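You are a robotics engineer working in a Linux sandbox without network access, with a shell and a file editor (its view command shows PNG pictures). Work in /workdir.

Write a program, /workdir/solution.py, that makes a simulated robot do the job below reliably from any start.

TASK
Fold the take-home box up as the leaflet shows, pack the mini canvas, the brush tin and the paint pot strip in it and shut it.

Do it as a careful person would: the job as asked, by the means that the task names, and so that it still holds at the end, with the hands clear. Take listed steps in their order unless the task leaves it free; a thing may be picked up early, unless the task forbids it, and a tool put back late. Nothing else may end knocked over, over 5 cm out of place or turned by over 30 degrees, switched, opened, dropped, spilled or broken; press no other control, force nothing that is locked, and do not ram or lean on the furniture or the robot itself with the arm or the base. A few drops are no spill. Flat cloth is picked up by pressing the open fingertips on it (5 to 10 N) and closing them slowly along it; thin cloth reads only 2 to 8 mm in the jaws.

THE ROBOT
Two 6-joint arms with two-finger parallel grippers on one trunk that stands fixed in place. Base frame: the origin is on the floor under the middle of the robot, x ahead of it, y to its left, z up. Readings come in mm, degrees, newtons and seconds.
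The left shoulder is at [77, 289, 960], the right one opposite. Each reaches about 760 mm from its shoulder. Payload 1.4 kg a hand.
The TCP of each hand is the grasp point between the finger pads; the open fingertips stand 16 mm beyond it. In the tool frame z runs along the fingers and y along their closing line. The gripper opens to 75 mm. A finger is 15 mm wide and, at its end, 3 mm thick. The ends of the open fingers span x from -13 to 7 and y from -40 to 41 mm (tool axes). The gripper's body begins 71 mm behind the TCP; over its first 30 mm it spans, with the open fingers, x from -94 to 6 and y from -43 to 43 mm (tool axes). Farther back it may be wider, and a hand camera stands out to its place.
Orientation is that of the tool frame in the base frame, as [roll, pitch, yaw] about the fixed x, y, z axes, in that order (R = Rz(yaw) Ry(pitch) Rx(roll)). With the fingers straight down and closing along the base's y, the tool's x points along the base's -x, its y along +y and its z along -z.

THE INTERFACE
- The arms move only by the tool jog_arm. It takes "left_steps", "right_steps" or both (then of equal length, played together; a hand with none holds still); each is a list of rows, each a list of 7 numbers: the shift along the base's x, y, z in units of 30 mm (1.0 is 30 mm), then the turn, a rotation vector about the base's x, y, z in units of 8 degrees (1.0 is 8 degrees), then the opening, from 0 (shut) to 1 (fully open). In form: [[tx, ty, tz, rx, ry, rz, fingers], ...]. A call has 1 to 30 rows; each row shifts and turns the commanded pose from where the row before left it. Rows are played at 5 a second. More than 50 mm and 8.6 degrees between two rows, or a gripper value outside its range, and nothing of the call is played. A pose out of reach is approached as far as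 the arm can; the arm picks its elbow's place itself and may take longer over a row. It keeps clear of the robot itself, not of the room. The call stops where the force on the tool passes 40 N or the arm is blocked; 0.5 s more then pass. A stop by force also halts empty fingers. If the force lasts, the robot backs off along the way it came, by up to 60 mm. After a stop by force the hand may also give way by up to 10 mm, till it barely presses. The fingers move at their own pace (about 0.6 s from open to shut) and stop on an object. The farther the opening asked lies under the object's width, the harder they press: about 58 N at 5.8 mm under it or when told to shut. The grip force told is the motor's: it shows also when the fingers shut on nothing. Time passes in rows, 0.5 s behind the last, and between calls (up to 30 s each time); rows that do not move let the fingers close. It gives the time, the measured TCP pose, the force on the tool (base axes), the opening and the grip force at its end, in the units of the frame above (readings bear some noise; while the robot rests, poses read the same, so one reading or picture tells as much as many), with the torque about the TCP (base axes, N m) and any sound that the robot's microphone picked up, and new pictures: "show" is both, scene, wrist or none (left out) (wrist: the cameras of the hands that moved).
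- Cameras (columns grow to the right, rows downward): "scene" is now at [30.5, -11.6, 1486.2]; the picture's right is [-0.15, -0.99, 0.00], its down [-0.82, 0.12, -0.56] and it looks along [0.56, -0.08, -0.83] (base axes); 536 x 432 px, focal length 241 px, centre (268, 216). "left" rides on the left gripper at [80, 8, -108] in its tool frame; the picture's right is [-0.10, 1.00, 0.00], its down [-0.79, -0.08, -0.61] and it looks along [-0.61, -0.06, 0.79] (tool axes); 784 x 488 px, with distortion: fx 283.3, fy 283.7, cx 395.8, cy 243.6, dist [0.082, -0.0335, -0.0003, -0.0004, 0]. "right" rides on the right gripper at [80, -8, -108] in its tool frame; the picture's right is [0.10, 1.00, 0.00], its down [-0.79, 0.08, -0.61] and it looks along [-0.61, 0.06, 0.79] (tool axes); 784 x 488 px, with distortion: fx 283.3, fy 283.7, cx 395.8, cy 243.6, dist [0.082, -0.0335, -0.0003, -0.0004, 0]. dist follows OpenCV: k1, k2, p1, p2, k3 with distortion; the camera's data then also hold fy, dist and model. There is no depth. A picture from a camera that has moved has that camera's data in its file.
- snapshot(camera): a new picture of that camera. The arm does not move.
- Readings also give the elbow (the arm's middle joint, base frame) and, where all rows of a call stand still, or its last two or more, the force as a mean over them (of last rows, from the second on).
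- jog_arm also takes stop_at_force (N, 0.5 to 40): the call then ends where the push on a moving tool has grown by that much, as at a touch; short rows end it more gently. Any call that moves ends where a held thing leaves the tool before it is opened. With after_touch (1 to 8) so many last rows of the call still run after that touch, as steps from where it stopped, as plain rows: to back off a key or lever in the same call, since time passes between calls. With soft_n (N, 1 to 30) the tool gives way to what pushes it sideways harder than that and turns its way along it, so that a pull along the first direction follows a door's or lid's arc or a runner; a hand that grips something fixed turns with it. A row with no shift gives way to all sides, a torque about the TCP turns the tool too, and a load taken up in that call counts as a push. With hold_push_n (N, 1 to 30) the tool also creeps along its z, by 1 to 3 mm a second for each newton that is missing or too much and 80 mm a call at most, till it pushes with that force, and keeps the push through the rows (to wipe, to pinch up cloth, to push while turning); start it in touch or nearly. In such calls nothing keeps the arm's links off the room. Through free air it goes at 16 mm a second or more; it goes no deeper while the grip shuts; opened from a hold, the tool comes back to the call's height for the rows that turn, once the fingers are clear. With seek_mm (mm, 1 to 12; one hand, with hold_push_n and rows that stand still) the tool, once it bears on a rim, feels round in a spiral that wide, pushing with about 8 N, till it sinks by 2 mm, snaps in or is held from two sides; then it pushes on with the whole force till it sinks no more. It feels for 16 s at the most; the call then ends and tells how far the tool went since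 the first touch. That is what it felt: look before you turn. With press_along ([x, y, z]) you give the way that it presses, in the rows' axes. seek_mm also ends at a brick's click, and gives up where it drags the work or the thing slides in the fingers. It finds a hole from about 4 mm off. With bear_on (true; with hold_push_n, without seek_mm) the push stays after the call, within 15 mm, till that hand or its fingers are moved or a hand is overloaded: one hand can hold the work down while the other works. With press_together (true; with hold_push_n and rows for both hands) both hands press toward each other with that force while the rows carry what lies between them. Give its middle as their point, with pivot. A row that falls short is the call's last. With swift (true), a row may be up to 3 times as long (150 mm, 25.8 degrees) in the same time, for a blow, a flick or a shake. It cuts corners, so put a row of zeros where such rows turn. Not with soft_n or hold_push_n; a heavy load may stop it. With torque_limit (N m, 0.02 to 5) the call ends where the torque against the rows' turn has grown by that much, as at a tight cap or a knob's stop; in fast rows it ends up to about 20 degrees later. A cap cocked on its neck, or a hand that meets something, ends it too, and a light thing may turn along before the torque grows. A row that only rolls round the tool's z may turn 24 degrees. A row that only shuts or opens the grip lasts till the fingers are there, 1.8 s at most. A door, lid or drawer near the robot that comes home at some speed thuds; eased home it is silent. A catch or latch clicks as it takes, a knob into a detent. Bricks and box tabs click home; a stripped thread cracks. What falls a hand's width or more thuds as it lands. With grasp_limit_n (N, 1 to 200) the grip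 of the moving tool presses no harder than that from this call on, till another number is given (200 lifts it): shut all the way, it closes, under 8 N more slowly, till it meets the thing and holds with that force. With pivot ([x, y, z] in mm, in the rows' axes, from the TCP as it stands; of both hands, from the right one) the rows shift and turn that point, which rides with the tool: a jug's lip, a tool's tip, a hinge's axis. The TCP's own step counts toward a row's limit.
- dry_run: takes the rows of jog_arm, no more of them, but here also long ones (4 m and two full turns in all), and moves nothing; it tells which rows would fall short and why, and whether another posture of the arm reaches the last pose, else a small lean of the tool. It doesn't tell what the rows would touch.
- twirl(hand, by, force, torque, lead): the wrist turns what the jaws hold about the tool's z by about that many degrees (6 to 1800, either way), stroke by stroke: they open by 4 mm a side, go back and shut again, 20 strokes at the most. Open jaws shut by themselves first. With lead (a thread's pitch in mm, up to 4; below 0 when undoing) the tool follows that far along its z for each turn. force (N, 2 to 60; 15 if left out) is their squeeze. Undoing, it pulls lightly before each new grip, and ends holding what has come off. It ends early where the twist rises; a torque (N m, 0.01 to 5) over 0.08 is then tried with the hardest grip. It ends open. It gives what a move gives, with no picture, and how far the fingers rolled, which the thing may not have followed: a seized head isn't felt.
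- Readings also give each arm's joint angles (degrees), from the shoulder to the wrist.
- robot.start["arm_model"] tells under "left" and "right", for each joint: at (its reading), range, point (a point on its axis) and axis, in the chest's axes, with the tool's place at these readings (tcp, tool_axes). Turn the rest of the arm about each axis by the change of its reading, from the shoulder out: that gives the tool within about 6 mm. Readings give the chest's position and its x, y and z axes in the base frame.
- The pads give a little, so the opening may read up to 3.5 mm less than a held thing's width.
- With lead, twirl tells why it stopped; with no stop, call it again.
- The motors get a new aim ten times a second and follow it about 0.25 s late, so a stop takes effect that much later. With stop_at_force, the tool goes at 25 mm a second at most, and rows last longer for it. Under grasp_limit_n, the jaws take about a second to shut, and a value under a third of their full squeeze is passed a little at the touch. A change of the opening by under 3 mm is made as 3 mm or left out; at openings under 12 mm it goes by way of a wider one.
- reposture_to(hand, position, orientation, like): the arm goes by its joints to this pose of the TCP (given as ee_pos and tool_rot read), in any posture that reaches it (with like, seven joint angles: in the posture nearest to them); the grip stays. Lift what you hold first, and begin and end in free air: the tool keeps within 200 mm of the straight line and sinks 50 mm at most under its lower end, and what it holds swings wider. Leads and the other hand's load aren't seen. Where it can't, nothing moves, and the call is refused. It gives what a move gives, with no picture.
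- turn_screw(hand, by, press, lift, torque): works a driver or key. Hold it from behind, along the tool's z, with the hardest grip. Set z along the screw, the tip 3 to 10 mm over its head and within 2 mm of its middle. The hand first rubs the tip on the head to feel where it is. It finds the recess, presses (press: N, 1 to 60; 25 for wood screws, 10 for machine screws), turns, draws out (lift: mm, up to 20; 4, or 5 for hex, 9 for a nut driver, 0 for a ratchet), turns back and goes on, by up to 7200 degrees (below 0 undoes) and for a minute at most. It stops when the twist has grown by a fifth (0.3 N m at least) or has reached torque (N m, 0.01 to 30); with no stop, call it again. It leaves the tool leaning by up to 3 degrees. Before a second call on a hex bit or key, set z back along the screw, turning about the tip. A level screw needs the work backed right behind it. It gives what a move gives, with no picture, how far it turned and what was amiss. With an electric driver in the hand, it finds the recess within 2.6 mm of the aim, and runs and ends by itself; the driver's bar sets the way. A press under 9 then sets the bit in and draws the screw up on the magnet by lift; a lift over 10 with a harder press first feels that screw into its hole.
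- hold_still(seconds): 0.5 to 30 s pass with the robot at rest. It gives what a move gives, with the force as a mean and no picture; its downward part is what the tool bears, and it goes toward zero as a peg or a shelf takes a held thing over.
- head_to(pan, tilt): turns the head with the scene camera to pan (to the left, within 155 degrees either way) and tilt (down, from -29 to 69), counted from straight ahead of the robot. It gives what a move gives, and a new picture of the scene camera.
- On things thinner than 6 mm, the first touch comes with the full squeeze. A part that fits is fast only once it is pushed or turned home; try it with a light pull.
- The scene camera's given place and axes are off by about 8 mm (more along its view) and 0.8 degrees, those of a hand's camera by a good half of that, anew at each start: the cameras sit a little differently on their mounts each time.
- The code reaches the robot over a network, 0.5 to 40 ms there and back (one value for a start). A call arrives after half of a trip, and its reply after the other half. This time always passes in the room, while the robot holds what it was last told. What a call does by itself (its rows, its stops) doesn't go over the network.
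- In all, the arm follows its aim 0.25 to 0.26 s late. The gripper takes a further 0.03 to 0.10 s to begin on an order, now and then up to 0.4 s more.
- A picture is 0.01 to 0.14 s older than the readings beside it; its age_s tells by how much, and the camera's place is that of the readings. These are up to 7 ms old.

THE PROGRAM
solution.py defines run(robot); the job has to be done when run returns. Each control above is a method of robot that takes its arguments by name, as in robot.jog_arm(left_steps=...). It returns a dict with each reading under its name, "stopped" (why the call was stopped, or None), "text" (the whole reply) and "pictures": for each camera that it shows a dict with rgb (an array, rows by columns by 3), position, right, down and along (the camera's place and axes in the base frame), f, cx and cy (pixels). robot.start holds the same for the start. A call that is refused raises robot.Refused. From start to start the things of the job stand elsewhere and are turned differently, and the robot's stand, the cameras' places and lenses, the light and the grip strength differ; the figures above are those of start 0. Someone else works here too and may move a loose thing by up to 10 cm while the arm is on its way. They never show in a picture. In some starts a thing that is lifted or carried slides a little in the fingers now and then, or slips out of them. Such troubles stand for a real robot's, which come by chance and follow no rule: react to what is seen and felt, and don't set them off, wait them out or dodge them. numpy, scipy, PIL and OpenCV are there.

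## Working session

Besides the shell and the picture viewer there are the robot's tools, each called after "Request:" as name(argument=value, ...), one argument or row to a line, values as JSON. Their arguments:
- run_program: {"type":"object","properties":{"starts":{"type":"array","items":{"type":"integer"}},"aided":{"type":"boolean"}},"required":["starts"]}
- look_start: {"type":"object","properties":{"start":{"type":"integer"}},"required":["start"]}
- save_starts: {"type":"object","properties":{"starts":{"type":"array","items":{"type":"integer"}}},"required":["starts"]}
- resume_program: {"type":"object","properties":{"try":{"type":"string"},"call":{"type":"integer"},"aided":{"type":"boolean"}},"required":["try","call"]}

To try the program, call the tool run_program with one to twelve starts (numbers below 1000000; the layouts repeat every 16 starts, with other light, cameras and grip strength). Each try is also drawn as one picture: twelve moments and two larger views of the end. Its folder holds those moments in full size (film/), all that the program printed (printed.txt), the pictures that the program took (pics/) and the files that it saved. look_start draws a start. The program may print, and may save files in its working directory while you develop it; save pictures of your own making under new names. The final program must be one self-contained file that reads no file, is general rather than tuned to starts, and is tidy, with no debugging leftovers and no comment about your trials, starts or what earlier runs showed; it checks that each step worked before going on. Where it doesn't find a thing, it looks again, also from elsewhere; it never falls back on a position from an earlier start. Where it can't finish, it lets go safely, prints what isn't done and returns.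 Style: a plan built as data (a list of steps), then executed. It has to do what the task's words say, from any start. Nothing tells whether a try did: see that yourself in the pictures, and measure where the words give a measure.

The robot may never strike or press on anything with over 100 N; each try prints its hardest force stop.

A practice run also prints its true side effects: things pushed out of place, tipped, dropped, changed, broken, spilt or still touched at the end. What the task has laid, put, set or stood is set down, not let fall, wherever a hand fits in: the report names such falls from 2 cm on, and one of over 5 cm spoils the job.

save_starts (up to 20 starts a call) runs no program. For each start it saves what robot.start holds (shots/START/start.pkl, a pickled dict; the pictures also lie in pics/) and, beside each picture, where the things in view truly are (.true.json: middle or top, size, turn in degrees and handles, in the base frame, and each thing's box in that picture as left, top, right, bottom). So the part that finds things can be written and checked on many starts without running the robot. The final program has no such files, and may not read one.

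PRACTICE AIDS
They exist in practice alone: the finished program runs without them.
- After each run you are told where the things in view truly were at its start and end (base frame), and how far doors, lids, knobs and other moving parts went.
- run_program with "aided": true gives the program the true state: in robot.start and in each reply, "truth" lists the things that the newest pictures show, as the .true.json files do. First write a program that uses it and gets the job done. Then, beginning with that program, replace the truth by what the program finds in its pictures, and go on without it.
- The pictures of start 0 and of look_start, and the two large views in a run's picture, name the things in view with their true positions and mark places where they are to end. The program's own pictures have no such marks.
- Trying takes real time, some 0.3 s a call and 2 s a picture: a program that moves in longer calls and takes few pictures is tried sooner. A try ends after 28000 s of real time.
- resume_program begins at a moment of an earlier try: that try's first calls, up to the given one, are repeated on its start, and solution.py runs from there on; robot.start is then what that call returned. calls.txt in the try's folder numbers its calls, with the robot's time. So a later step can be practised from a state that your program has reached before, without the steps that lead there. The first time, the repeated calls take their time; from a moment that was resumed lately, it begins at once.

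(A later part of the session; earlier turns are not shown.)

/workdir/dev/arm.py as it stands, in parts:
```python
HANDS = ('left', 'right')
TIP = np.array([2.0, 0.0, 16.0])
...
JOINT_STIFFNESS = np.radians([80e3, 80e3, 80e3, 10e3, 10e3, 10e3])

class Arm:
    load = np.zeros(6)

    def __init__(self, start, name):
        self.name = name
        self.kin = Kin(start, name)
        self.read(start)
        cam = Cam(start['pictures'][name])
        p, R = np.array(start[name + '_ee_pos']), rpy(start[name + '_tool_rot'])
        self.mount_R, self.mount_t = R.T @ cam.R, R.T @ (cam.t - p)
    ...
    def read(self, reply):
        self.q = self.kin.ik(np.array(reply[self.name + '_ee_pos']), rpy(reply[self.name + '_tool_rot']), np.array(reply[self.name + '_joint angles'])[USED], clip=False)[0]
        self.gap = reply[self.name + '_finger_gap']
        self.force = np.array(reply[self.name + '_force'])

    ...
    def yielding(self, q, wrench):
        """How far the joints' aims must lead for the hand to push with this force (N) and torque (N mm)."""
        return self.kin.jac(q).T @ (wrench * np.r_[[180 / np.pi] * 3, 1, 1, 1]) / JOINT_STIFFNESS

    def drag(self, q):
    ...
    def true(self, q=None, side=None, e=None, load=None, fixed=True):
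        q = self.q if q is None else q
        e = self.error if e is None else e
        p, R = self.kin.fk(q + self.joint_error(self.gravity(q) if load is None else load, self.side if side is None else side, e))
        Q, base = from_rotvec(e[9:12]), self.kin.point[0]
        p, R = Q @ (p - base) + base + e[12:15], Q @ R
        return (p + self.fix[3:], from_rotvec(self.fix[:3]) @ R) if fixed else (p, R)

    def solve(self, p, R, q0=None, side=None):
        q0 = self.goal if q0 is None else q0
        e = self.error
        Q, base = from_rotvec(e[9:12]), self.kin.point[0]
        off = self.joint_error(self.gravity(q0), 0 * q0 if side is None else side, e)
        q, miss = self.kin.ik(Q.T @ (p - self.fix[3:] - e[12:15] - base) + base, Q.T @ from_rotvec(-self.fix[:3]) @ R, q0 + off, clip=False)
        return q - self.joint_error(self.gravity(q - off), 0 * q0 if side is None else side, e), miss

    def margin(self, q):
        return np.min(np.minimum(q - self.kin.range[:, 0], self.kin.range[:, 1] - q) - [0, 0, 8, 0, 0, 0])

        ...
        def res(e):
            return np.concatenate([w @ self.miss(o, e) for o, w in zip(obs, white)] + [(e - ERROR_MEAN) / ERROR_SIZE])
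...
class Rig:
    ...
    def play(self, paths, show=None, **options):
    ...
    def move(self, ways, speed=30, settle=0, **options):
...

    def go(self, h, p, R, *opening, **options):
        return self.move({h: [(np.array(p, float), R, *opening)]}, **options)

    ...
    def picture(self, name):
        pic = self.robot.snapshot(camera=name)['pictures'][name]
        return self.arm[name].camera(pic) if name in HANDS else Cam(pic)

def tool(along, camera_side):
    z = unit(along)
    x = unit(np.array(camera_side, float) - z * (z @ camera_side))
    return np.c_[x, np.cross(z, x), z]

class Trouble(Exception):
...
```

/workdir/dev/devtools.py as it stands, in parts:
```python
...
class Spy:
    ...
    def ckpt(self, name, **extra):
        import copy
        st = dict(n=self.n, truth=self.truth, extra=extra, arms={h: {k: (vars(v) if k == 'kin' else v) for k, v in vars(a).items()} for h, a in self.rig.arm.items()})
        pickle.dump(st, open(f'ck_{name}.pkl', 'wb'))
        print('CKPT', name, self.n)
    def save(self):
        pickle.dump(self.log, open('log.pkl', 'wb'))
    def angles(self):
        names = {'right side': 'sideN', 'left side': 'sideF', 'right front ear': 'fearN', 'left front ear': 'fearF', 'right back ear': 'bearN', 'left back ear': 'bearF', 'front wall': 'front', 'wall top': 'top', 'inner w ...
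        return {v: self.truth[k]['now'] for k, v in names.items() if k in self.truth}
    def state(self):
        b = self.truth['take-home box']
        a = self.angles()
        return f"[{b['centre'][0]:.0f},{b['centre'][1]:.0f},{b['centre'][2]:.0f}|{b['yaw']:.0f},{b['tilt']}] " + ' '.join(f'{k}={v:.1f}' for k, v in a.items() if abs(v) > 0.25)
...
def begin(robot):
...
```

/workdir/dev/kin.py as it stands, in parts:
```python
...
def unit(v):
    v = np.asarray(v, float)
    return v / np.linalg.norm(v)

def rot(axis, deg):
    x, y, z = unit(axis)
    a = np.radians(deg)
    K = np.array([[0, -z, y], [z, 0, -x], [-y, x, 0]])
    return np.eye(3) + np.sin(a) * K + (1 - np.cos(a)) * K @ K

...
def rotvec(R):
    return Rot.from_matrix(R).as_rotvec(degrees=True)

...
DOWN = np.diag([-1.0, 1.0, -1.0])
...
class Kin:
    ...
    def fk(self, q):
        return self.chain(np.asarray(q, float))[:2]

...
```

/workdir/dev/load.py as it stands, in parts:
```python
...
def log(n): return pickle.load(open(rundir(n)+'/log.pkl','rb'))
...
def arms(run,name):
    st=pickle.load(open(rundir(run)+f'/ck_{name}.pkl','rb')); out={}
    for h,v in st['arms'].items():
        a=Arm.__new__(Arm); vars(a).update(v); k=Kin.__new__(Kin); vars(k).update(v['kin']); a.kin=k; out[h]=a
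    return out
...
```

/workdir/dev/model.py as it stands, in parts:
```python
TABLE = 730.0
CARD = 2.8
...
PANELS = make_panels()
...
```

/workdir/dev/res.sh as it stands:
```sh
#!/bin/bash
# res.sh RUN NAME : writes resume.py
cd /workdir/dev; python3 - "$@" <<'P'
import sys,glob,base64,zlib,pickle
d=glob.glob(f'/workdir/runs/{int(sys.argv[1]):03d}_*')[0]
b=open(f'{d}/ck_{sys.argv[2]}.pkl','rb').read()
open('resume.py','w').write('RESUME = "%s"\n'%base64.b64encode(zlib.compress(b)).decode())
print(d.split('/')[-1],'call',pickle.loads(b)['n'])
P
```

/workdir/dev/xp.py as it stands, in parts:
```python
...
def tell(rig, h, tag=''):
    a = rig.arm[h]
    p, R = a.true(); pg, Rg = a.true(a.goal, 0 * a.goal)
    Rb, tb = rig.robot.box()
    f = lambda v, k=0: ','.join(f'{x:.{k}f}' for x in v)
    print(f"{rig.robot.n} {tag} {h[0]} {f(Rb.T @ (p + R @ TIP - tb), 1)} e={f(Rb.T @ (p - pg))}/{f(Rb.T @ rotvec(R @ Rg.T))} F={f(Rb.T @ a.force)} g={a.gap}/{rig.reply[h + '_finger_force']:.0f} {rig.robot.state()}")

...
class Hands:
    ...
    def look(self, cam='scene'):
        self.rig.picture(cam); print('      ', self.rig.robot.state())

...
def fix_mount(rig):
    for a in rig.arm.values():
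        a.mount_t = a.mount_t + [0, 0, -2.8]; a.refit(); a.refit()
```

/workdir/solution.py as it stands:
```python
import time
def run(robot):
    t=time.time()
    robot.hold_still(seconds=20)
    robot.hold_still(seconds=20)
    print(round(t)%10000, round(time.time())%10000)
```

View /workdir/runs/017_start3/film.png

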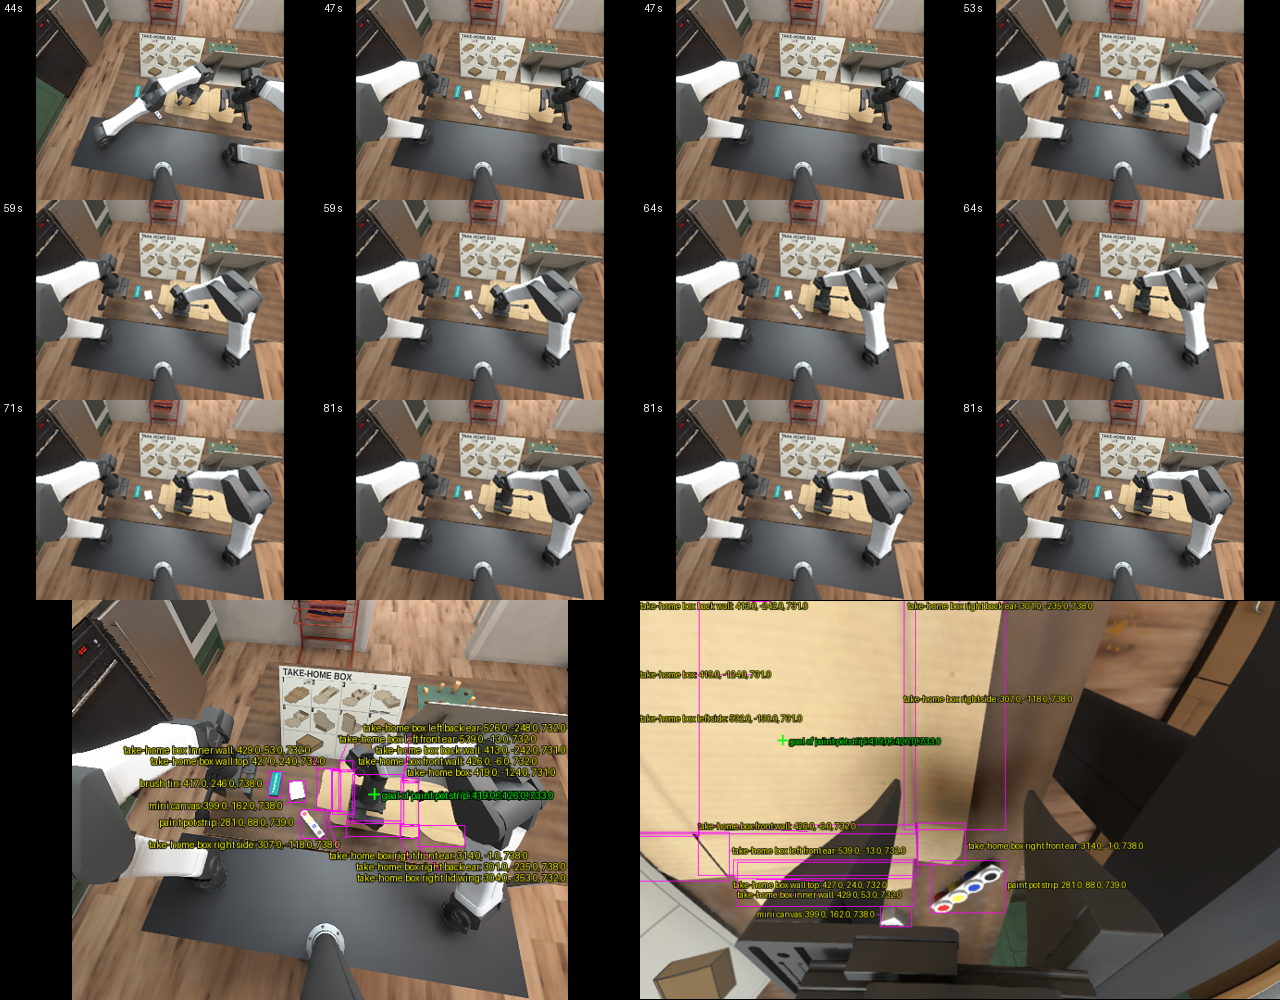

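```bash
cd /workdir/dev; python3 - <<'E'
s=open('arm.py').read()
s=s.replace('''    def margin(self, q):''','''    def reach(self, p, R):
        """Joint angles for a pose, found afresh, or None."""
        toward = p - self.kin.point[0]
        q = np.array([np.degrees(np.arctan2(toward[1], toward[0])), 25, 80, 70, 90, 0.0])
        q[5] = rotvec(self.kin.fk(q)[1].T @ R)[2]
        q, miss = self.solve(p, R, q)
        q = (q + 180) % 360 - 180
        return q if miss < 1 else None

    def slack(self, way):
        """The least room that the joints keep to their limits along these poses."""
        q, least = self.reach(*way[0][:2]), 90
        for p, R, *_ in way:
            if q is None:
                return -90
            q, miss = self.solve(p, R, q)
            least = min(least, self.margin(q) if miss < 1 else -90)
        return least

    def margin(self, q):''')
s=s.replace('''    def go(self, h, p, R, *opening, **options):''','''    def swing(self, goals):
        """Moves hands through free air by their joints; goals: hand -> (p, R, opening)."""
        paths = {}
        for h, (p, R, opening, *_) in goals.items():
            arm = self.arm[h]
            q = arm.reach(p, R)
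            if q is None or arm.margin(q) < 0.5:
                raise Trouble(f'the {h} hand cannot reach {np.round(p)} {q}')
            (p0, R0), (p1, R1) = arm.kin.fk(arm.goal), arm.kin.fk(q)
            n = int(np.ceil(max(1, np.linalg.norm(p1 - p0) / 36, np.abs(q - arm.goal).max() / 7, np.linalg.norm(rotvec(R1 @ R0.T)) / 7)))
            paths[h] = [(arm.goal + (q - arm.goal) * i / n, opening, np.zeros(6)) for i in range(1, n + 1)]
        return self.play(paths)

    def go(self, h, p, R, *opening, **options):''')
open('arm.py','w').write(s)
E
cat > job.py <<'E'
SAFE = 110.0
CREASE_TORQUE = 420.0
# panel: (middle of its hinge, way out from the hinge, width)
FLAPS = {
    'sideN': ((86.4, 0), (1, 0), 53.3), 'sideF': ((-86.4, 0), (-1, 0), 53.3),
    'wingN': ((82.5, 240), (1, 0), 43.5), 'wingF': ((-82.5, 240), (-1, 0), 43.5),
    'flap': ((0, 316), (0, 1), 45.0), 'inner': ((0, -148), (0, -1), 52.6),
}

def sin(deg):
    return np.sin(np.radians(deg))

def cos(deg):
    return np.cos(np.radians(deg))

class Job:
    def __init__(self, rig):
        self.rig = rig
        self.R, self.t = np.eye(3), np.zeros(3)
        self.angle = {name: 0.0 for name in PANELS}

    def pose(self, tip, R, opening=None, pushes=(), twist=(0, 0, 0)):
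        """A waypoint from the place between the fingertips and the (point, force) pairs to exert, in the box's frame."""
        p = np.array(tip, float) - R @ TIP
        F = sum((np.array(f, float) for _, f in pushes), np.zeros(3))
        M = sum((np.cross(at - p, f) for at, f in pushes), np.array(twist, float))
        return self.t + self.R @ p, self.R @ R, opening, np.r_[self.R @ F, self.R @ M]

    def rise(self, *hands, height=SAFE):
        ways = {}
        for h in hands:
            arm = self.rig.arm[h]
            p, R = arm.true(arm.goal, 0 * arm.goal)
            if p[2] < TABLE + height + 10:
                ways[h] = [(np.r_[p[:2], TABLE + height + 16], R)]
        if ways:
            self.rig.move(ways)

    def park(self, *hands):
        self.rise(*hands)
        self.rig.swing({h: (np.array([280.0, 300 if h == 'left' else -300, 900]), rot(Y, -10) @ DOWN, 75) for h in hands})

    def stroke_plan(self, name, start, aim, tilt, R0):
        """One fingertip holds the card down inside the crease while the other finger rolls the panel over."""
        hinge, out, width = FLAPS[name]
        hinge, out = np.array([*hinge, 0.0]), np.array([*out, 0.0])
        axis = np.cross(out, Z)
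        d = min(width - 3, 70 - width * cos(start))
        low = (TIP - [[7, 0, 16], [-3, 0, 16]]) @ R0.T

        def at(phi, gap, opening, press, twist=0.0):
            inner = hinge - d * out + (CARD + low[:, 2].max() * cos(phi) + 2.5 * max(sin(phi), 0)) * Z
            Q = rot(axis, phi)
            return self.pose(inner + Q @ out * gap / 2, Q @ R0, opening, [(inner, -press * Z)], axis * twist)

        height = min(width * sin(start), width * sin(62) - d * sin(tilt))
        def rolled(phi):
            turn = np.degrees(np.arcsin((height + d * sin(phi)) / width))
            return phi + turn, min(75, width * cos(turn) + d * cos(phi) + 1.4 * sin(turn))

        press = 26 if start < 15 else 20
        first = rolled(0)[1]
        way = [at(-2, 75, 75, 0), at(-2, 75, 75, 8, -200)]
        way += [at(-2, g, g, 8, -200) for g in np.arange(75, first + 2, -3.5)[1:]]
        way += [at(-2, min(75, first + 2), None, press, -200)] + [at(-2, first, first - 3, press, -200)] * 2
        for phi in np.linspace(3, tilt, 14):
            angle, gap = rolled(phi)
            way += [at(phi, gap, gap - 3 - 1.5 * cos(angle - phi), press, min(CREASE_TORQUE, 160 + 20 * (angle - start)))]
        if angle - tilt > 52:
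            limit = tilt + 90 + np.degrees(np.arcsin(max(0, d * cos(tilt) - 5) / width))
            angle = min(aim, limit, 180 if d > 35 else tilt + 90)
            over = angle - tilt - 90
            last = d * cos(tilt) - width * sin(over) + 1.4 if over < 0 else (1.4 + d * sin(angle) + 3.3 * cos(angle)) / cos(over)
            way += [at(tilt, g, g - 2, 16, CREASE_TORQUE) for g in np.linspace(gap, last, int((gap - last) / 3.2) + 1)[1:] for _ in (0, 1)]
            gap = last
        back = [at(tilt - (tilt - 10) * s, gap + (75 - gap) * s, gap + (75 - gap) * s, 10 - 7 * s, 200 - 200 * s) for s in np.linspace(0, 1, 8)[1:]]
        return way, back + [at(5, 75, 75, 0)], angle

    def stroke(self, h, name, aim):
        arm, (_, out, _) = self.rig.arm[h], FLAPS[name]
        start = self.angle[name] + (self.angle['top'] if name == 'inner' else 0)
        along = np.cross([*out, 0], Z)
        for tilt in (48, 44, 40, 35):
            options = []
            for lean in (0, 15, -15, 28, -28):
                for side in (1, -1):
                    R0 = rot([*out, 0], lean) @ tool(-Z, side * along)
                    way, back, angle = self.stroke_plan(name, start, aim, tilt, R0)
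                    options.append((min(arm.slack([way[0], way[-1]]), 8) - abs(lean) / 10, way, back, angle, lean, side))
            score, way, back, angle, lean, side = max(options, key=lambda o: o[0])
            if score > 1:
                break
        print(f'stroke {name} from {start:.0f} to {angle:.0f} tilt {tilt} lean {lean} side {side} score {score:.0f}')
        p, R = way[0][:2]
        here = arm.true()
        if np.linalg.norm(here[0] - p) > 60 or np.linalg.norm(rotvec(R @ here[1].T)) > 15:
            self.rise(h, height=70)
            self.rig.swing({h: (p + 70 * Z, R, 75)})
        self.rig.go(h, p + 8 * Z, R, 75, settle=1)
        self.rig.move({h: way}, speed=6)
        self.tell(h, 'top')
        self.rig.robot.hold_still(seconds=2.5)
        self.rig.move({h: back}, speed=15)
        self.tell(h, 'off')

    def crease(self, h, name, rest):
        for _ in range(4):
            self.look()
            if self.angle[name] + (self.angle['top'] if name == 'inner' else 0) > rest - 4:
                return
            self.stroke(h, name, rest / 0.555)
E
cat > devjob.py <<'E'
def _look(self):
    spy = self.rig.robot
    T = spy.truth
    b = T['take-home box']
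    P, Q = [(0, 0)], [b['centre'][:2]]
    for k, p in (('right side', (86.4, 0)), ('left side', (-86.4, 0)), ('front wall', (0, -91.6)), ('back wall', (0, 91.6))):
        if k in T and T[k]['n'] == b['n']:
            P.append(p); Q.append(T[k]['pivot'][:2])
    P, Q = np.array(P, float), np.array(Q, float)
    yaw = b['yaw']
    if len(P) >= 4:
        p, q = P - P.mean(0), Q - Q.mean(0)
        yaw = np.degrees(np.arctan2((p[:, 0] * q[:, 1] - p[:, 1] * q[:, 0]).sum(), (p * q).sum()))
    self.R = rot(Z, yaw)
    self.t = np.r_[Q.mean(0) - self.R[:2, :2] @ P.mean(0), TABLE]
    self.angle.update(spy.angles())
def _tell(self, h, tag=''):
    tell(self.rig, h, tag)
Job.look, Job.tell = _look, _tell

def dev(robot, steps, fix=False, scene=True):
    spy, rig = begin(robot)
    job = Job(rig)
    vars(job).update(getattr(spy, 'extra', {}).get('job', {}) if 'RESUME' in globals() else {})
    try:
        if fix: fix_mount(rig)
        if scene: rig.picture('scene')
        job.look()
        for step in steps:
            if step[0] == 'ck':
                spy.ckpt(step[1], job={k: v for k, v in vars(job).items() if k != 'rig'})
            elif callable(step[0]):
                step[0](job, *step[1:])
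            else:
                getattr(job, step[0])(*step[1:])
        print(spy.state())
    finally:
        spy.save()
E
cat > b.sh <<'E'
#!/bin/bash
# b.sh RUN CK  < run-body
cd /workdir/dev; cat > cur.py
if [ "$1" = "-" ]; then echo > resume.py; else ./res.sh $1 $2; fi
./mk.sh kin.py cam.py model.py fit0.py arm.py job.py devtools.py xp.py devjob.py resume.py cur.py
E
chmod +x b.sh
cat > r2.py <<'E'
exec(open('load.py').read()); exec(open('job.py').read())
A=arms(8,'cal')
import time
for h in HANDS:
    a=A[h]
    for p,R in (([280,-300 if h=='right' else 300,900],rot(Y,-10)@DOWN),([340,-100,760],tool(-Z,Y)),([340,-100,760],tool(-Z,-Y))):
        t=time.time();q=a.reach(np.array(p,float),R);print(h,q,time.time()-t)
E
python3 r2.py
./b.sh 8 cal <<'E'
def run(robot):
    dev(robot, [('crease','right','sideN',86),('ck','n')], fix=True)
E
```

```text
left [ -1.59  -9.59 131.22  46.6   86.95   1.92] 0.0022339820861816406
left [ 57.65  71.14  41.84  64.88  87.13 -28.99] 0.0035467147827148438
left [ 51.67  51.03  81.64  45.14  87.09 145.03] 0.0030252933502197266
right [ -1.23  -6.56 128.12  49.97  89.35   2.74] 0.0015017986297607422
right [ 28.3   31.48 120.52  29.41  89.1  122.25] 0.0014643669128417969
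right [ 40.37  39.18 106.09  36.02  88.97 -45.68] 0.0014965534210205078
008_start3 call 24
```

Request:
resume_program(
  try="008_start3",
  call=24,
  aided=true,
)

```text
start 3: the program ran to its end; ended at 123 s after 24 calls; force stops 0; side effects: none; picture: runs/023_start3/film.png
truly, at the start (base frame, mm): take-home box middle [417.0, -124.0, 731.0], turned 177.0 degrees; mini canvas middle [399.0, 162.0, 738.0], turned -160.0 degrees; take-home box inside top [417.0, -126.0, 733.0], turned 177.0 degrees; brush tin middle [417.0, 246.0, 738.0], turned 3.0 degrees; paint pot strip middle [281.0, 88.0, 739.0], turned -134.0 degrees; take-home box inner wall middle [427.0, 54.0, 731.0], turned to -0.0 degrees (shut 90.0, open 0.0); take-home box right side middle [304.0, -118.0, 731.0], turned to 0.0 degrees (shut 90.0, open 0.0); take-home box wall top middle [425.0, 24.0, 731.0], turned to -0.0 degrees (shut 90.0, open 0.0); take-home box right front ear middle [311.0, 0.0, 731.0], turned to -0.0 degrees (shut 90.0, open 0.0); take-home box front wall middle [423.0, -6.0, 731.0], turned to -0.0 degrees (shut 90.0, open 0.0); take-home box right back ear middle [298.0, -235.0, 731.0], turned to 0.0 degrees (shut 90.0, open 0.0); take-home box back wall middle [411.0, -242.0, 731.0], turned to -0.0 degrees (shut 90.0, open 0.0); take-home box left front ear middle [536.0, -12.0, 731.0], turned to -0.0 degrees (shut 90.0, open 0.0); take-home box left side middle [530.0, -130.0, 731.0], turned to 0.0 degrees (shut 90.0, open 0.0); box leaflet middle [657.0, 44.0, 863.0], turned -90.0 degrees; take-home box right lid wing middle [302.0, -353.0, 731.0], turned to 0.0 degrees (shut 90.0, open 0.0)
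truly, at the end (base frame, mm): take-home box middle [415.0, -122.0, 731.0], turned 177.0 degrees; mini canvas middle [399.0, 162.0, 738.0], turned -160.0 degrees; take-home box inside top [415.0, -124.0, 733.0], turned 177.0 degrees; brush tin middle [417.0, 246.0, 738.0], turned 3.0 degrees; paint pot strip middle [281.0, 88.0, 739.0], turned -134.0 degrees; take-home box right side middle [304.0, -116.0, 741.0], turned to 21.8 degrees (shut 90.0, open 0.0); take-home box right back ear middle [298.0, -234.0, 742.0], turned to 0.3 degrees (shut 90.0, open 0.0); take-home box right front ear middle [311.0, 1.0, 741.0], turned to 0.1 degrees (shut 90.0, open 0.0); take-home box back wall middle [409.0, -240.0, 731.0], turned to -0.0 degrees (shut 90.0, open 0.0); take-home box front wall middle [422.0, -4.0, 732.0], turned to 0.3 degrees (shut 90.0, open 0.0); take-home box wall top middle [423.0, 26.0, 732.0], turned to -0.0 degrees (shut 90.0, open 0.0); take-home box inner wall middle [425.0, 55.0, 732.0], turned to -0.0 degrees (shut 90.0, open 0.0); take-home box left side middle [528.0, -128.0, 732.0], turned to 0.1 degrees (shut 90.0, open 0.0); take-home box right lid wing middle [300.0, -351.0, 732.0], turned to 0.2 degrees (shut 90.0, open 0.0); take-home box lid middle [403.0, -353.0, 731.0], turned to -0.0 degrees (shut 90.0, open 0.0); take-home box left back ear middle [522.0, -246.0, 732.0], turned to 0.1 degrees (shut 90.0, open 0.0)
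truly, parts that move: take-home box inner wall turns from 90 (shut) to 0 (open) degrees: -0 at the start, -0 to -0 on the way, -0 at the end; take-home box right side turns from 90 (shut) to 0 (open) degrees: 0 at the start, 0 to 51.7 on the way, 21.8 at the end; take-home box wall top turns from 90 (shut) to 0 (open) degrees: -0 at the start, -0 to -0 on the way, -0 at the end; take-home box right front ear turns from 90 (shut) to 0 (open) degrees: -0 at the start, -0 to 0.1 on the way, 0.1 at the end; take-home box front wall turns from 90 (shut) to 0 (open) degrees: -0 at the start, -0 to 0.3 on the way, 0.3 at the end; take-home box right back ear turns from 90 (shut) to 0 (open) degrees: 0 at the start, 0 to 0.3 on the way, 0.3 at the end; take-home box back wall turns from 90 (shut) to 0 (open) degrees: -0 at the start, -0 to 0.2 on the way, -0 at the end; take-home box left front ear turns from 90 (shut) to 0 (open) degrees: -0 at the start, -0 to 0.1 on the way, 0.1 at the end
stroke sideN from 0 to 61 tilt 48 lean -28 side 1 score 4
30 top r 85.8,-0.5,21.9 e=-5,-0,-7/3,-0,-1 F=0,-6,27 g=58.6/0 [417,-124,731|177,0] sideN=1.8
32 off r 109.4,-0.6,11.3 e=2,0,3/-0,-1,0 F=-1,2,1 g=74.9/0 [417,-124,731|177,0] sideN=1.8
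stroke sideN from 2 to 63 tilt 48 lean -28 side 1 score 4
36 top r 85.3,1.2,22.5 e=-5,0,-7/4,-1,-1 F=-0,-6,27 g=59.7/0 [416,-124,731|177,0] sideN=2.2 bearN=0.3
38 off r 109.0,0.2,11.3 e=3,0,3/-0,-1,-0 F=-0,3,1 g=73.3/0 [415,-124,731|177,0] sideN=2.2 bearN=0.3
stroke sideN from 2 to 64 tilt 48 lean -28 side 1 score 4
41 top r 86.1,1.3,21.7 e=-3,0,-7/4,-0,-1 F=-0,-5,28 g=57.6/0 [414,-123,731|177,0] sideN=4.4 bearN=0.3
43 off r 109.6,0.9,11.3 e=2,1,3/-0,-1,0 F=-2,0,-1 g=74.9/0 [415,-123,731|177,0] sideN=4.3 bearN=0.3
stroke sideN from 4 to 66 tilt 48 lean -28 side 1 score 4
46 top r 92.0,2.3,21.9 e=2,1,-7/4,-2,-0 F=2,-6,25 g=57.0/0 [414,-123,731|177,0] sideN=21.9 bearN=0.3 front=0.3
48 off r 111.3,1.4,11.7 e=4,-0,3/-0,-1,0 F=-1,1,-1 g=75.0/0 [415,-122,731|177,0] sideN=21.8 bearN=0.3 front=0.3
CKPT n 48
[415,-122,731|177,0] sideN=21.8 bearN=0.3 front=0.3
```

```bash
cd /workdir/dev; python3 - <<'E'
s=open('arm.py').read()
s=s.replace('''        return self.kin.jac(q).T @ (wrench * np.r_[[180 / np.pi] * 3, 1, 1, 1]) / JOINT_STIFFNESS
''','''        return self.torque(q, wrench) / JOINT_STIFFNESS + self.flex(q, wrench)

    def torque(self, q, wrench):
        return self.kin.jac(q).T @ (wrench * np.r_[[180 / np.pi] * 3, 1, 1, 1])

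    def flex(self, q, wrench):
        return self.torque(q, wrench) * LINK_FLEX / 1000
''')
s=s.replace("class Arm:\n","LINK_FLEX = np.array([0.04, 0.04, 0.04, 0.4, 0.4, 0.4])\n\nclass Arm:\n")
s=s.replace('''        q = self.q if q is None else q
        e = self.error if e is None else e
        p, R = self.kin.fk(q + self.joint''','''        q = self.q - self.flex(self.q, self.load) if q is None else q
        e = self.error if e is None else e
        p, R = self.kin.fk(q + self.joint''')
open('arm.py','w').write(s)
s=open('job.py').read()
a=s.index('    def stroke_plan'); 
s=s[:a]+'''    def approach(self, h, waypoint, opening=75, clear=70, gap=8):
        """Brings a hand to rest just over a waypoint."""
        p, R = waypoint[:2]
        here = self.rig.arm[h].true()
        if np.linalg.norm(here[0] - p) > 60 or np.linalg.norm(rotvec(R @ here[1].T)) > 35:
            self.rise(h, height=clear)
            self.rig.swing({h: (np.r_[p[:2], max(p[2] + gap, TABLE + clear + 16)], R, opening)})
        self.rig.go(h, p + gap * Z, R, opening, settle=1)

    def drag(self, h, at, shift):
        R = self.R.T @ tool(-Z, X)
        tip, shift = np.array([*at, CARD]), self.R.T @ [*shift, 0]
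        self.approach(h, self.pose(tip, R))
        push = -10 * Z + 4.5 * unit(shift)
        self.rig.move({h: [self.pose(tip, R), self.pose(tip, R, None, [(tip, -10 * Z)])]}, speed=5)
        self.rig.move({h: [self.pose(tip, R, None, [(tip, push)]), self.pose(tip + shift, R, None, [(tip + shift, push)]), self.pose(tip + shift, R)]}, speed=12)
        self.tell(h, 'dragged')
        self.rise(h, height=30)

    def roller(self, name, R0):
        """Waypoints for a hand with one fingertip on the card, d inside a crease, tilted about that tip."""
        hinge, out, _ = FLAPS[name]
        hinge, out = np.array([*hinge, 0.0]), np.array([*out, 0.0])
        axis = np.cross(out, Z)
        corner = 5 * abs(R0[2, 0])

        def at(d, tilt, gap, opening, press, twist=0.0, pull=0.0):
            inner = hinge - d * out + (CARD + corner * cos(tilt) + 2.5 * max(sin(tilt), 0)) * Z
            Q = rot(axis, tilt)
            return self.pose(inner + Q @ out * gap / 2, Q @ R0, opening, [(inner, -press * Z - pull * out)], axis * twist)
        return at

    def pinch_plan(self, name, start, aim, tilt, R0):
        """Pinches a flat panel between its crease and its edge and tips it up."""
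        at, w = self.roller(name, R0), FLAPS[name][2]
        def shut(gap, *rest):
            return at((gap - w) / 2 + 1.5, -2, gap, *rest)
        way = [shut(75, 75, 0), shut(75, 75, 8, -200)]
        way += [shut(g, g, 8, -200) for g in np.linspace(75, w + 4.5, int((70.5 - w) / 4) + 1)[1:]]
        way += [shut(w + 4.5, None, 27, -200)] + [shut(w + 1.5, g, 27, -200, 4) for g in (w + 0.7, w + 0.7, w - 2.6, w - 2.6)]
        way += [at(1, t, w + 1, w - 2.6, 27, 100 + 20 * t, 6) for t in (3, 8)]
        way += [at(1, t, w + 1, w - 6, 27, min(480, 100 + 20 * t), 6) for t in np.linspace(8, tilt, 9)]
        back = [at(1, tilt, w + 1, w + 6, 8), at(3, tilt * 0.7, w + 8, 75, 3), at(8, 10, 75, 75, 0)]
        return way, back, tilt

    def roll_plan(self, name, start, aim, tilt, R0):
        """One fingertip holds the card down inside the crease while the other finger rolls the raised panel over."""
        at, w = self.roller(name, R0), FLAPS[name][2]
        d = min(w - 3, 70 - w * cos(start))
        height = min(w * sin(start), w * sin(62) - d * sin(tilt))

        def rolled(phi):
            turn = np.degrees(np.arcsin((height + d * sin(phi)) / w))
            return phi + turn, min(75, w * cos(turn) + d * cos(phi) + 1.4 * sin(turn))

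        first = rolled(0)[1]
        way = [at(d, 0, 75, 75, 0), at(d, 0, 75, 75, 20)]
        way += [at(d, 0, g, g - 2, 20) for g in np.linspace(75, first, int((75 - first) / 3.2) + 2)[1:]]
        for phi in np.linspace(3, tilt, 14):
            angle, gap = rolled(phi)
            way += [at(d, phi, gap, gap - 2 - 2 * cos(angle - phi), 22, np.clip(100 + 20 * (angle - start), 0, CREASE_TORQUE), 3)]
        if angle - tilt > 52:
            limit = tilt + 90 + np.degrees(np.arcsin(max(0, d * cos(tilt) - 5) / w))
            angle = max(angle, min(aim, limit, 180 if d > 35 else tilt + 85))
            over = angle - tilt - 90
            last = d * cos(tilt) - w * sin(over) + 1.4 if over < 0 else (1.4 + d * sin(angle) + 3.3 * cos(angle)) / cos(over)
            way += [at(d, tilt, g, g - 2, 18, CREASE_TORQUE) for g in np.linspace(gap, last, int((gap - last) / 3.2) + 1)[1:]]
            gap = last
        back = [at(d, tilt - (tilt - 10) * s, gap + (75 - gap) * s, gap + (75 - gap) * s, 10 - 7 * s, 200 - 200 * s) for s in np.linspace(0, 1, 8)[1:]]
        return way, back + [at(d, 5, 75, 75, 0)], angle

    def bend(self, name):
        return self.angle[name] + (self.angle['top'] if name == 'inner' else 0)

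    def stroke(self, h, name, aim):
        arm, out, start = self.rig.arm[h], [*FLAPS[name][1], 0], self.bend(name)
        plan, leans = (self.pinch_plan, [0]) if start < 9 else (self.roll_plan, [0, 15, -15, 28, -28])
        for tilt in (48, 44, 40, 35, 30, 25):
            options = []
            for lean in leans:
                for side in (1, -1):
                    R0 = rot(out, lean) @ tool(-Z, side * np.cross(out, Z))
                    way, back, angle = plan(name, start, aim, tilt, R0)
                    options.append((min(arm.slack([way[0], way[-1]]), 8) - abs(lean) / 10, way, back, angle, lean, side))
            score, way, back, angle, lean, side = max(options, key=lambda o: o[0])
            if score > 1:
                break
        print(f'stroke {name} from {start:.0f} to {angle:.0f} tilt {tilt} lean {lean} side {side} score {score:.0f}')
        self.approach(h, way[0])
        self.rig.move({h: way}, speed=6)
        self.tell(h, 'top')
        self.rig.robot.hold_still(seconds=2.5)
        self.rig.move({h: back}, speed=15)

    def crease(self, h, name, rest):
        for _ in range(5):
            self.look()
            if self.bend(name) > rest - 4:
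                return
            self.stroke(h, name, rest / 0.555)
'''
open('job.py','w').write(s)
E
./b.sh 8 cal <<'E'
def run(robot):
    dev(robot, [('drag','right',(0,60),(-40,0)),('ck','d'),('crease','right','sideN',86),('ck','n'),('crease','right','sideF',86),('ck','f')], fix=True)
E
```

```text
008_start3 call 24
```

Request:
resume_program(
  try="008_start3",
  call=24,
  aided=true,
)

```text
start 3: the program crashed; ended at 47 s after 1 calls; force stops 0; side effects: none; picture: runs/024_start3/film.png
truly, at the start (base frame, mm): take-home box middle [417.0, -124.0, 731.0], turned 177.0 degrees; mini canvas middle [399.0, 162.0, 738.0], turned -160.0 degrees; take-home box inside top [417.0, -126.0, 733.0], turned 177.0 degrees; brush tin middle [417.0, 246.0, 738.0], turned 3.0 degrees; paint pot strip middle [281.0, 88.0, 739.0], turned -134.0 degrees; take-home box inner wall middle [427.0, 54.0, 731.0], turned to -0.0 degrees (shut 90.0, open 0.0); take-home box right side middle [304.0, -118.0, 731.0], turned to 0.0 degrees (shut 90.0, open 0.0); take-home box wall top middle [425.0, 24.0, 731.0], turned to -0.0 degrees (shut 90.0, open 0.0); take-home box right front ear middle [311.0, 0.0, 731.0], turned to -0.0 degrees (shut 90.0, open 0.0); take-home box front wall middle [423.0, -6.0, 731.0], turned to -0.0 degrees (shut 90.0, open 0.0); take-home box right back ear middle [298.0, -235.0, 731.0], turned to 0.0 degrees (shut 90.0, open 0.0); take-home box back wall middle [411.0, -242.0, 731.0], turned to -0.0 degrees (shut 90.0, open 0.0); take-home box left front ear middle [536.0, -12.0, 731.0], turned to -0.0 degrees (shut 90.0, open 0.0); take-home box left side middle [530.0, -130.0, 731.0], turned to 0.0 degrees (shut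 90.0, open 0.0); box leaflet middle [657.0, 44.0, 863.0], turned -90.0 degrees; take-home box right lid wing middle [302.0, -353.0, 731.0], turned to 0.0 degrees (shut 90.0, open 0.0)
truly, at the end (base frame, mm): take-home box middle [417.0, -124.0, 731.0], turned 177.0 degrees; mini canvas middle [399.0, 162.0, 738.0], turned -160.0 degrees; take-home box inside top [417.0, -126.0, 733.0], turned 177.0 degrees; brush tin middle [417.0, 246.0, 738.0], turned 3.0 degrees; paint pot strip middle [281.0, 88.0, 739.0], turned -134.0 degrees; take-home box right lid wing middle [302.0, -353.0, 731.0], turned to 0.0 degrees (shut 90.0, open 0.0); take-home box right back ear middle [298.0, -235.0, 731.0], turned to 0.0 degrees (shut 90.0, open 0.0); take-home box lid middle [405.0, -355.0, 731.0], turned to 0.0 degrees (shut 90.0, open 0.0); take-home box back wall middle [411.0, -242.0, 731.0], turned to -0.0 degrees (shut 90.0, open 0.0); take-home box right side middle [304.0, -118.0, 731.0], turned to 0.0 degrees (shut 90.0, open 0.0); take-home box lid flap middle [399.0, -463.0, 731.0], turned to 0.0 degrees (shut 90.0, open 0.0); take-home box left lid wing middle [507.0, -364.0, 731.0], turned to 0.0 degrees (shut 90.0, open 0.0); take-home box left back ear middle [524.0, -247.0, 731.0], turned to 0.0 degrees (shut 90.0, open 0.0); take-home box inner wall middle [427.0, 54.0, 731.0], turned to -0.0 degrees (shut 90.0, open 0.0); take-home box right front ear middle [311.0, 0.0, 731.0], turned to -0.0 degrees (shut 90.0, open 0.0); take-home box left side middle [530.0, -130.0, 731.0], turned to 0.0 degrees (shut 90.0, open 0.0)
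truly, parts that move: take-home box inner wall turns from 90 (shut) to 0 (open) degrees: -0 at the start, -0 to -0 on the way, -0 at the end; take-home box right side turns from 90 (shut) to 0 (open) degrees: 0 at the start, 0 to 0 on the way, 0 at the end; take-home box wall top turns from 90 (shut) to 0 (open) degrees: -0 at the start, -0 to -0 on the way, -0 at the end; take-home box right front ear turns from 90 (shut) to 0 (open) degrees: -0 at the start, -0 to -0 on the way, -0 at the end; take-home box front wall turns from 90 (shut) to 0 (open) degrees: -0 at the start, -0 to -0 on the way, -0 at the end; take-home box right back ear turns from 90 (shut) to 0 (open) degrees: 0 at the start, 0 to 0 on the way, 0 at the end; take-home box back wall turns from 90 (shut) to 0 (open) degrees: -0 at the start, -0 to -0 on the way, -0 at the end; take-home box left front ear turns from 90 (shut) to 0 (open) degrees: -0 at the start, -0 to -0 on the way, -0 at the end
Traceback (most recent call last):
  File "solution.py", line 832, in run
    dev(robot, [('drag','right',(0,60),(-40,0)),('ck','d'),('crease','right','sideN',86),('ck','n'),('crease','right','sideF',86),('ck','f')], fix=True)
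    ~~~^^^^^^^^^^^^^^^^^^^^^^^^^^^^^^^^^^^^^^^^^^^^^^^^^^^^^^^^^^^^^^^^^^^^^^^^^^^^^^^^^^^^^^^^^^^^^^^^^^^^^^^^^^^^^^^^^^^^^^^^^^^^^^^^^^^^^^^^^^^^^^^^^
  File "solution.py", line 826, in dev
    getattr(job, step[0])(*step[1:])
    ~~~~~~~~~~~~~~~~~~~~~^^^^^^^^^^^
  File "solution.py", line 580, in drag
    self.approach(h, self.pose(tip, R))
    ~~~~~~~~~~~~~^^^^^^^^^^^^^^^^^^^^^^
  File "solution.py", line 574, in approach
    self.rig.swing({h: (np.r_[p[:2], max(p[2] + gap, TABLE + clear + 16)], R, opening)})
    ~~~~~~~~~~~~~~^^^^^^^^^^^^^^^^^^^^^^^^^^^^^^^^^^^^^^^^^^^^^^^^^^^^^^^^^^^^^^^^^^^^^^
  File "solution.py", line 475, in swing
    raise Trouble(f'the {h} hand cannot reach {np.round(p)} {q}')
<run_path>.Trouble: the right hand cannot reach [ 412. -184.  816.] [  19.8   24.1  114.5   42.7   89.2 -156.3]
```

```bash
cd /workdir/dev; sed -i 's/R = self.R.T @ tool(-Z, X)/R = self.R.T @ DOWN/' job.py
python3 - <<'E'
s=open('job.py').read()
s=s.replace('''        self.rig.move({h: back}, speed=15)
''','''        self.rig.move({h: back}, speed=15)
        self.angle[name] = 0.555 * angle
''')
s=s.replace('''        self.tell(h, 'dragged')
''','''        self.t = self.t + self.R @ shift
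        self.tell(h, 'dragged')
''')
open('job.py','w').write(s)
E
cat > mock.py <<'E'
import os,pickle,sys,time,numpy as np
os.makedirs('/tmp/mock',exist_ok=True); os.chdir('/tmp/mock')
G={'__name__':'x'}; exec(compile(open('/workdir/solution.py').read(),'solution.py','exec'),G)
st=pickle.load(open('/workdir/shots/3/start.pkl','rb'))
T=[0.0]
class Fake:
    start=st; Refused=Exception
    def __getattr__(self,n):
        def f(**k):
            rows=len(k.get('left_steps') or k.get('right_steps') or [])
            T[0]+=0.2*rows+0.5+k.get('seconds',0)
            return dict({a:b for a,b in st.items() if a!='truth'},stopped=None,text='')
        return f
def take(self,reply):
    self.reply=reply
    for a in self.arm.values(): a.q=a.goal.copy(); a.gap=max(a.opening,2.5)
G['Rig'].take=take; G['Rig'].settle=lambda *a,**k: False
look=G['Job'].look; first=[1]
def lk(self,*a,**k):
    if first: look(self); first.clear()
G['Job'].look=lk; G['Job'].tell=lambda *a,**k: None
G['Spy'].ckpt=lambda *a,**k: None; G['Spy'].save=lambda s: None; G['Spy'].state=lambda s: ''
G['MOCK']=True
t=time.time(); G['run'](Fake()); print(f'mock ok: sim {T[0]:.0f}s cpu {time.time()-t:.1f}s')
E
echo 'python3 mock.py 2>&1 | tail -${TAIL:-12} | cut -c1-220' >> b.sh
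./b.sh 8 cal <<'E'
STEPS=[('drag','right',(0,60),(-40,0)),('ck','d'),('crease','right','sideN',86),('ck','n'),('crease','right','sideF',86),('ck','f')]
def run(robot):
    dev(robot, STEPS, fix=True)
E
```

```text
008_start3 call 24
   ! 56  ['']
   ! 57  ['']
   ! 58  ['']
   ! 59  ['']
stroke sideF from 54 to 155 tilt 48 lean 0 side 1 score 8
   ! 60  ['']
   ! 61  ['']
   ! 62  ['']
   ! 63  ['']
   ! 64  ['']

mock ok: sim 118s cpu 0.9s
```

```bash
cd /workdir/dev; sed -i "s/text='')/text='time_s')/" mock.py; python3 mock.py
```

```text
stroke sideN from 0 to 48 tilt 48 lean 0 side -1 score 2
stroke sideN from 27 to 97 tilt 48 lean -28 side -1 score 5
stroke sideN from 54 to 155 tilt 48 lean -28 side -1 score 5
stroke sideF from 0 to 48 tilt 48 lean 0 side 1 score 8
stroke sideF from 27 to 97 tilt 48 lean 0 side 1 score 8
stroke sideF from 54 to 155 tilt 48 lean 0 side 1 score 8

mock ok: sim 118s cpu 0.9s
```

Request:
resume_program(
  try="008_start3",
  call=24,
  aided=true,
)

```text
start 3: the program crashed; ended at 74 s after 15 calls; force stops 0; side effects: none; picture: runs/025_start3/film.png
truly, at the start (base frame, mm): take-home box middle [417.0, -124.0, 731.0], turned 177.0 degrees; mini canvas middle [399.0, 162.0, 738.0], turned -160.0 degrees; take-home box inside top [417.0, -126.0, 733.0], turned 177.0 degrees; brush tin middle [417.0, 246.0, 738.0], turned 3.0 degrees; paint pot strip middle [281.0, 88.0, 739.0], turned -134.0 degrees; take-home box inner wall middle [427.0, 54.0, 731.0], turned to -0.0 degrees (shut 90.0, open 0.0); take-home box right side middle [304.0, -118.0, 731.0], turned to 0.0 degrees (shut 90.0, open 0.0); take-home box wall top middle [425.0, 24.0, 731.0], turned to -0.0 degrees (shut 90.0, open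 0.0); take-home box right front ear middle [311.0, 0.0, 731.0], turned to -0.0 degrees (shut 90.0, open 0.0); take-home box front wall middle [423.0, -6.0, 731.0], turned to -0.0 degrees (shut 90.0, open 0.0); take-home box right back ear middle [298.0, -235.0, 731.0], turned to 0.0 degrees (shut 90.0, open 0.0); take-home box back wall middle [411.0, -242.0, 731.0], turned to -0.0 degrees (shut 90.0, open 0.0); take-home box left front ear middle [536.0, -12.0, 731.0], turned to -0.0 degrees (shut 90.0, open 0.0); take-home box left side middle [530.0, -130.0, 731.0], turned to 0.0 degrees (shut 90.0, open 0.0); box leaflet middle [657.0, 44.0, 863.0], turned -90.0 degrees; take-home box right lid wing middle [302.0, -353.0, 731.0], turned to 0.0 degrees (shut 90.0, open 0.0)
truly, at the end (base frame, mm): take-home box middle [368.0, -131.0, 732.0], turned -179.0 degrees; mini canvas middle [399.0, 162.0, 738.0], turned -160.0 degrees; take-home box inside top [368.0, -133.0, 733.0], turned -179.0 degrees; brush tin middle [417.0, 246.0, 738.0], turned 3.0 degrees; paint pot strip middle [281.0, 88.0, 739.0], turned -134.0 degrees; take-home box right side middle [256.0, -133.0, 740.0], turned to 18.3 degrees (shut 90.0, open 0.0); take-home box right back ear middle [258.0, -250.0, 740.0], turned to 0.2 degrees (shut 90.0, open 0.0); take-home box right front ear middle [255.0, -15.0, 740.0], turned to 0.2 degrees (shut 90.0, open 0.0); take-home box back wall middle [370.0, -249.0, 732.0], turned to -0.0 degrees (shut 90.0, open 0.0); take-home box front wall middle [366.0, -13.0, 732.0], turned to 0.1 degrees (shut 90.0, open 0.0); take-home box wall top middle [366.0, 17.0, 732.0], turned to -0.0 degrees (shut 90.0, open 0.0); take-home box inner wall middle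 [365.0, 47.0, 732.0], turned to -0.0 degrees (shut 90.0, open 0.0); take-home box left side middle [481.0, -129.0, 732.0], turned to 0.1 degrees (shut 90.0, open 0.0); take-home box right lid wing middle [269.0, -367.0, 732.0], turned to 0.1 degrees (shut 90.0, open 0.0); take-home box left back ear middle [483.0, -247.0, 732.0], turned to 0.2 degrees (shut 90.0, open 0.0); take-home box left front ear middle [479.0, -12.0, 732.0], turned to 0.1 degrees (shut 90.0, open 0.0)
truly, parts that move: take-home box inner wall turns from 90 (shut) to 0 (open) degrees: -0 at the start, -0 to -0 on the way, -0 at the end; take-home box right side turns from 90 (shut) to 0 (open) degrees: 0 at the start, 0 to 46.6 on the way, 18.3 at the end; take-home box wall top turns from 90 (shut) to 0 (open) degrees: -0 at the start, -0 to -0 on the way, -0 at the end; take-home box right front ear turns from 90 (shut) to 0 (open) degrees: -0 at the start, -0 to 0.2 on the way, 0.2 at the end; take-home box front wall turns from 90 (shut) to 0 (open) degrees: -0 at the start, -0 to 0.5 on the way, 0.1 at the end; take-home box right back ear turns from 90 (shut) to 0 (open) degrees: 0 at the start, 0 to 0.2 on the way, 0.2 at the end; take-home box back wall turns from 90 (shut) to 0 (open) degrees: -0 at the start, -0 to 0.1 on the way, -0 at the end; take-home box left front ear turns from 90 (shut) to 0 (open) degrees: -0 at the start, -0 to 0.1 on the way, 0.1 at the end
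30 dragged r 11.0,61.4,2.7 e=1,3,-0/0,-0,-1 F=-2,0,-0 g=75.0/0 [387,-126,731|177,0] 
CKPT d 31
stroke sideN from 0 to 44 tilt 44 lean 0 side -1 score 5
37 top r 106.4,1.0,23.7 e=-0,-1,0/0,-0,-0 F=8,1,30 g=48.6/12 [389,-125,731|177,0] sideN=46.6 front=0.5
   ! 38 stopped (right hand): the arm was blocked (hand on something outside); the commanded pose  []
   ! 39  ['right hand out of reach, approached as far as the arm can: row 3 (row 3: joint 4 at its end (1 is at the shoulder); short by 26.0 mm and 6.0 degrees)']
stroke sideN from 18 to 84 tilt 48 lean -15 side -1 score 5
Traceback (most recent call last):
  File "solution.py", line 835, in run
    dev(robot, STEPS, fix=True)
    ~~~^^^^^^^^^^^^^^^^^^^^^^^^
  File "solution.py", line 828, in dev
    getattr(job, step[0])(*step[1:])
    ~~~~~~~~~~~~~~~~~~~~~^^^^^^^^^^^
  File "solution.py", line 669, in crease
    self.stroke(h, name, rest / 0.555)
    ~~~~~~~~~~~^^^^^^^^^^^^^^^^^^^^^^^
  File "solution.py", line 657, in stroke
    self.approach(h, way[0])
    ~~~~~~~~~~~~~^^^^^^^^^^^
  File "solution.py", line 573, in approach
    self.rise(h, height=clear)
    ~~~~~~~~~^^^^^^^^^^^^^^^^^
  File "solution.py", line 562, in rise
    self.rig.move(ways)
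    ~~~~~~~~~~~~~^^^^^^
  File "solution.py", line 460, in move
    paths = {h: self.joint_path(self.arm[h], way, speed) for h, way in ways.items()}
                ~~~~~~~~~~~~~~~^^^^^^^^^^^^^^^^^^^^^^^^^
  File "solution.py", line 420, in joint_path
    raise Trouble(f'the {arm.name} hand cannot reach {np.round(p)} {np.round(q)}')
<run_path>.Trouble: the right hand cannot reach [ 260. -134.  816.] [ 31.  60.  81.  89.  64. -60.]
```

```bash
cd /workdir/dev; tail -6 ../runs/025*/calls.txt | cut -c1-200; python3 - <<'E'
exec(open('load.py').read())
for d in log(25)[-4:]:
    print(d['n'],d['call'],d['stopped'],d.get('right_ee_pos'),d.get('right_tool_rot'),d.get('right_force'),d.get('right_joint angles'),d['arms']['right']['q_cmd'],d.get('time_s'))
E
```

```text
34 62.4 s jog_arm
35 63.7 s jog_arm
36 70.5 s jog_arm
37 72.4 s jog_arm
38 73.1 s hold_still
39 74.2 s jog_arm
36 jog_arm None [285.9, -120.8, 760.0] [151.0, -1.6, -95.8] [-8.1, -0.8, 28.7] [35.1, 48.5, 0.0, 95.5, 59.6, 72.6, -52.4] [ 30.    68.64  74.62  52.02  70.82 -68.31] 70.5
37 jog_arm None [295.9, -120.9, 764.0] [135.2, -2.0, -95.5] [-8.0, -0.1, 29.8] [31.1, 63.1, 0.0, 74.9, 81.3, 66.4, -61.1] [ 30.    68.64  74.62  52.02  70.82 -68.31] 72.4
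38 hold_still stopped (right hand): the arm was blocked (hand on something outside); the commanded pose is now the measured one [293.6, -121.4, 768.7] [134.5, -2.3, -95.6] [-0.2, 0.4, -0.6] [31.1, 62.8, 0.0, 74.9, 82.4, 66.1, -61.0] [ 30.    68.64  74.62  52.02  70.82 -68.31] 73.1
39 jog_arm None [256.6, -136.6, 783.2] [126.1, -7.7, -96.3] [2.3, 1.7, -1.5] [31.4, 62.7, 0.0, 80.2, 86.8, 64.5, -60.4] [ 42.22  33.47 115.65  37.68  82.79 -41.93] 74.2
```

```bash
cd /workdir/dev; python3 - <<'E'
exec(open('load.py').read())
k=arms(8,'cal')['right'].kin
for r in (17,18,19,23,25):
  for d in log(r):
    if 'right_ee_pos' not in d or 'arms' not in d: continue
    qc=d['arms']['right']['q_cmd']; p,R=k.fk(qc)
    dp=np.linalg.norm(p-d['right_ee_pos']); q=np.array(d['right_joint angles'])[USED]
    if (dp>45 and (d['call']=='hold_still' or r==17)) or d['stopped']: print(r,d['n'],d['call'],round(dp),round(np.linalg.norm(rotvec(R@rpy(d['right_tool_rot']).T))),(qc-q).round(),(d['stopped'] or '')[:60])
E
grep -h -i "blocked" ../runs/*/printed.txt | cut -c1-150 | sort | uniq -c
```

```text
17 30 jog_arm 50 9 [ 0.  5.  3. -2. -7. -0.] 
17 31 jog_arm 51 9 [ 0.  5.  3. -2. -6. -1.] 
17 35 jog_arm 50 6 [ -1.   6.   1. -11.  -2.  -4.] 
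17 36 jog_arm 61 8 [ -1.   6.   1. -14.  -1.  -4.] 
17 37 jog_arm 85 15 [ -1.   6.   1. -19.   1.  -5.] 
17 38 jog_arm 108 19 [ -1.   6.  -0. -22.   2.  -6.] 
23 31 hold_still 86 13 [ -1.   6.   2. -13.  12.   3.] 
23 37 hold_still 87 13 [ -1.   6.   2. -13.  12.   3.] 
23 42 hold_still 86 13 [ -1.   6.   2. -13.  12.   3.] 
23 47 hold_still 85 13 [ -1.   6.   1. -14.  12.   3.] 
25 38 hold_still 139 28 [ -1.   6.  -0. -30.   5.  -7.] stopped (right hand): the arm was blocked (hand on something
      1    ! 38 stopped (right hand): the arm was blocked (hand on something outside); the commanded pose  []
```

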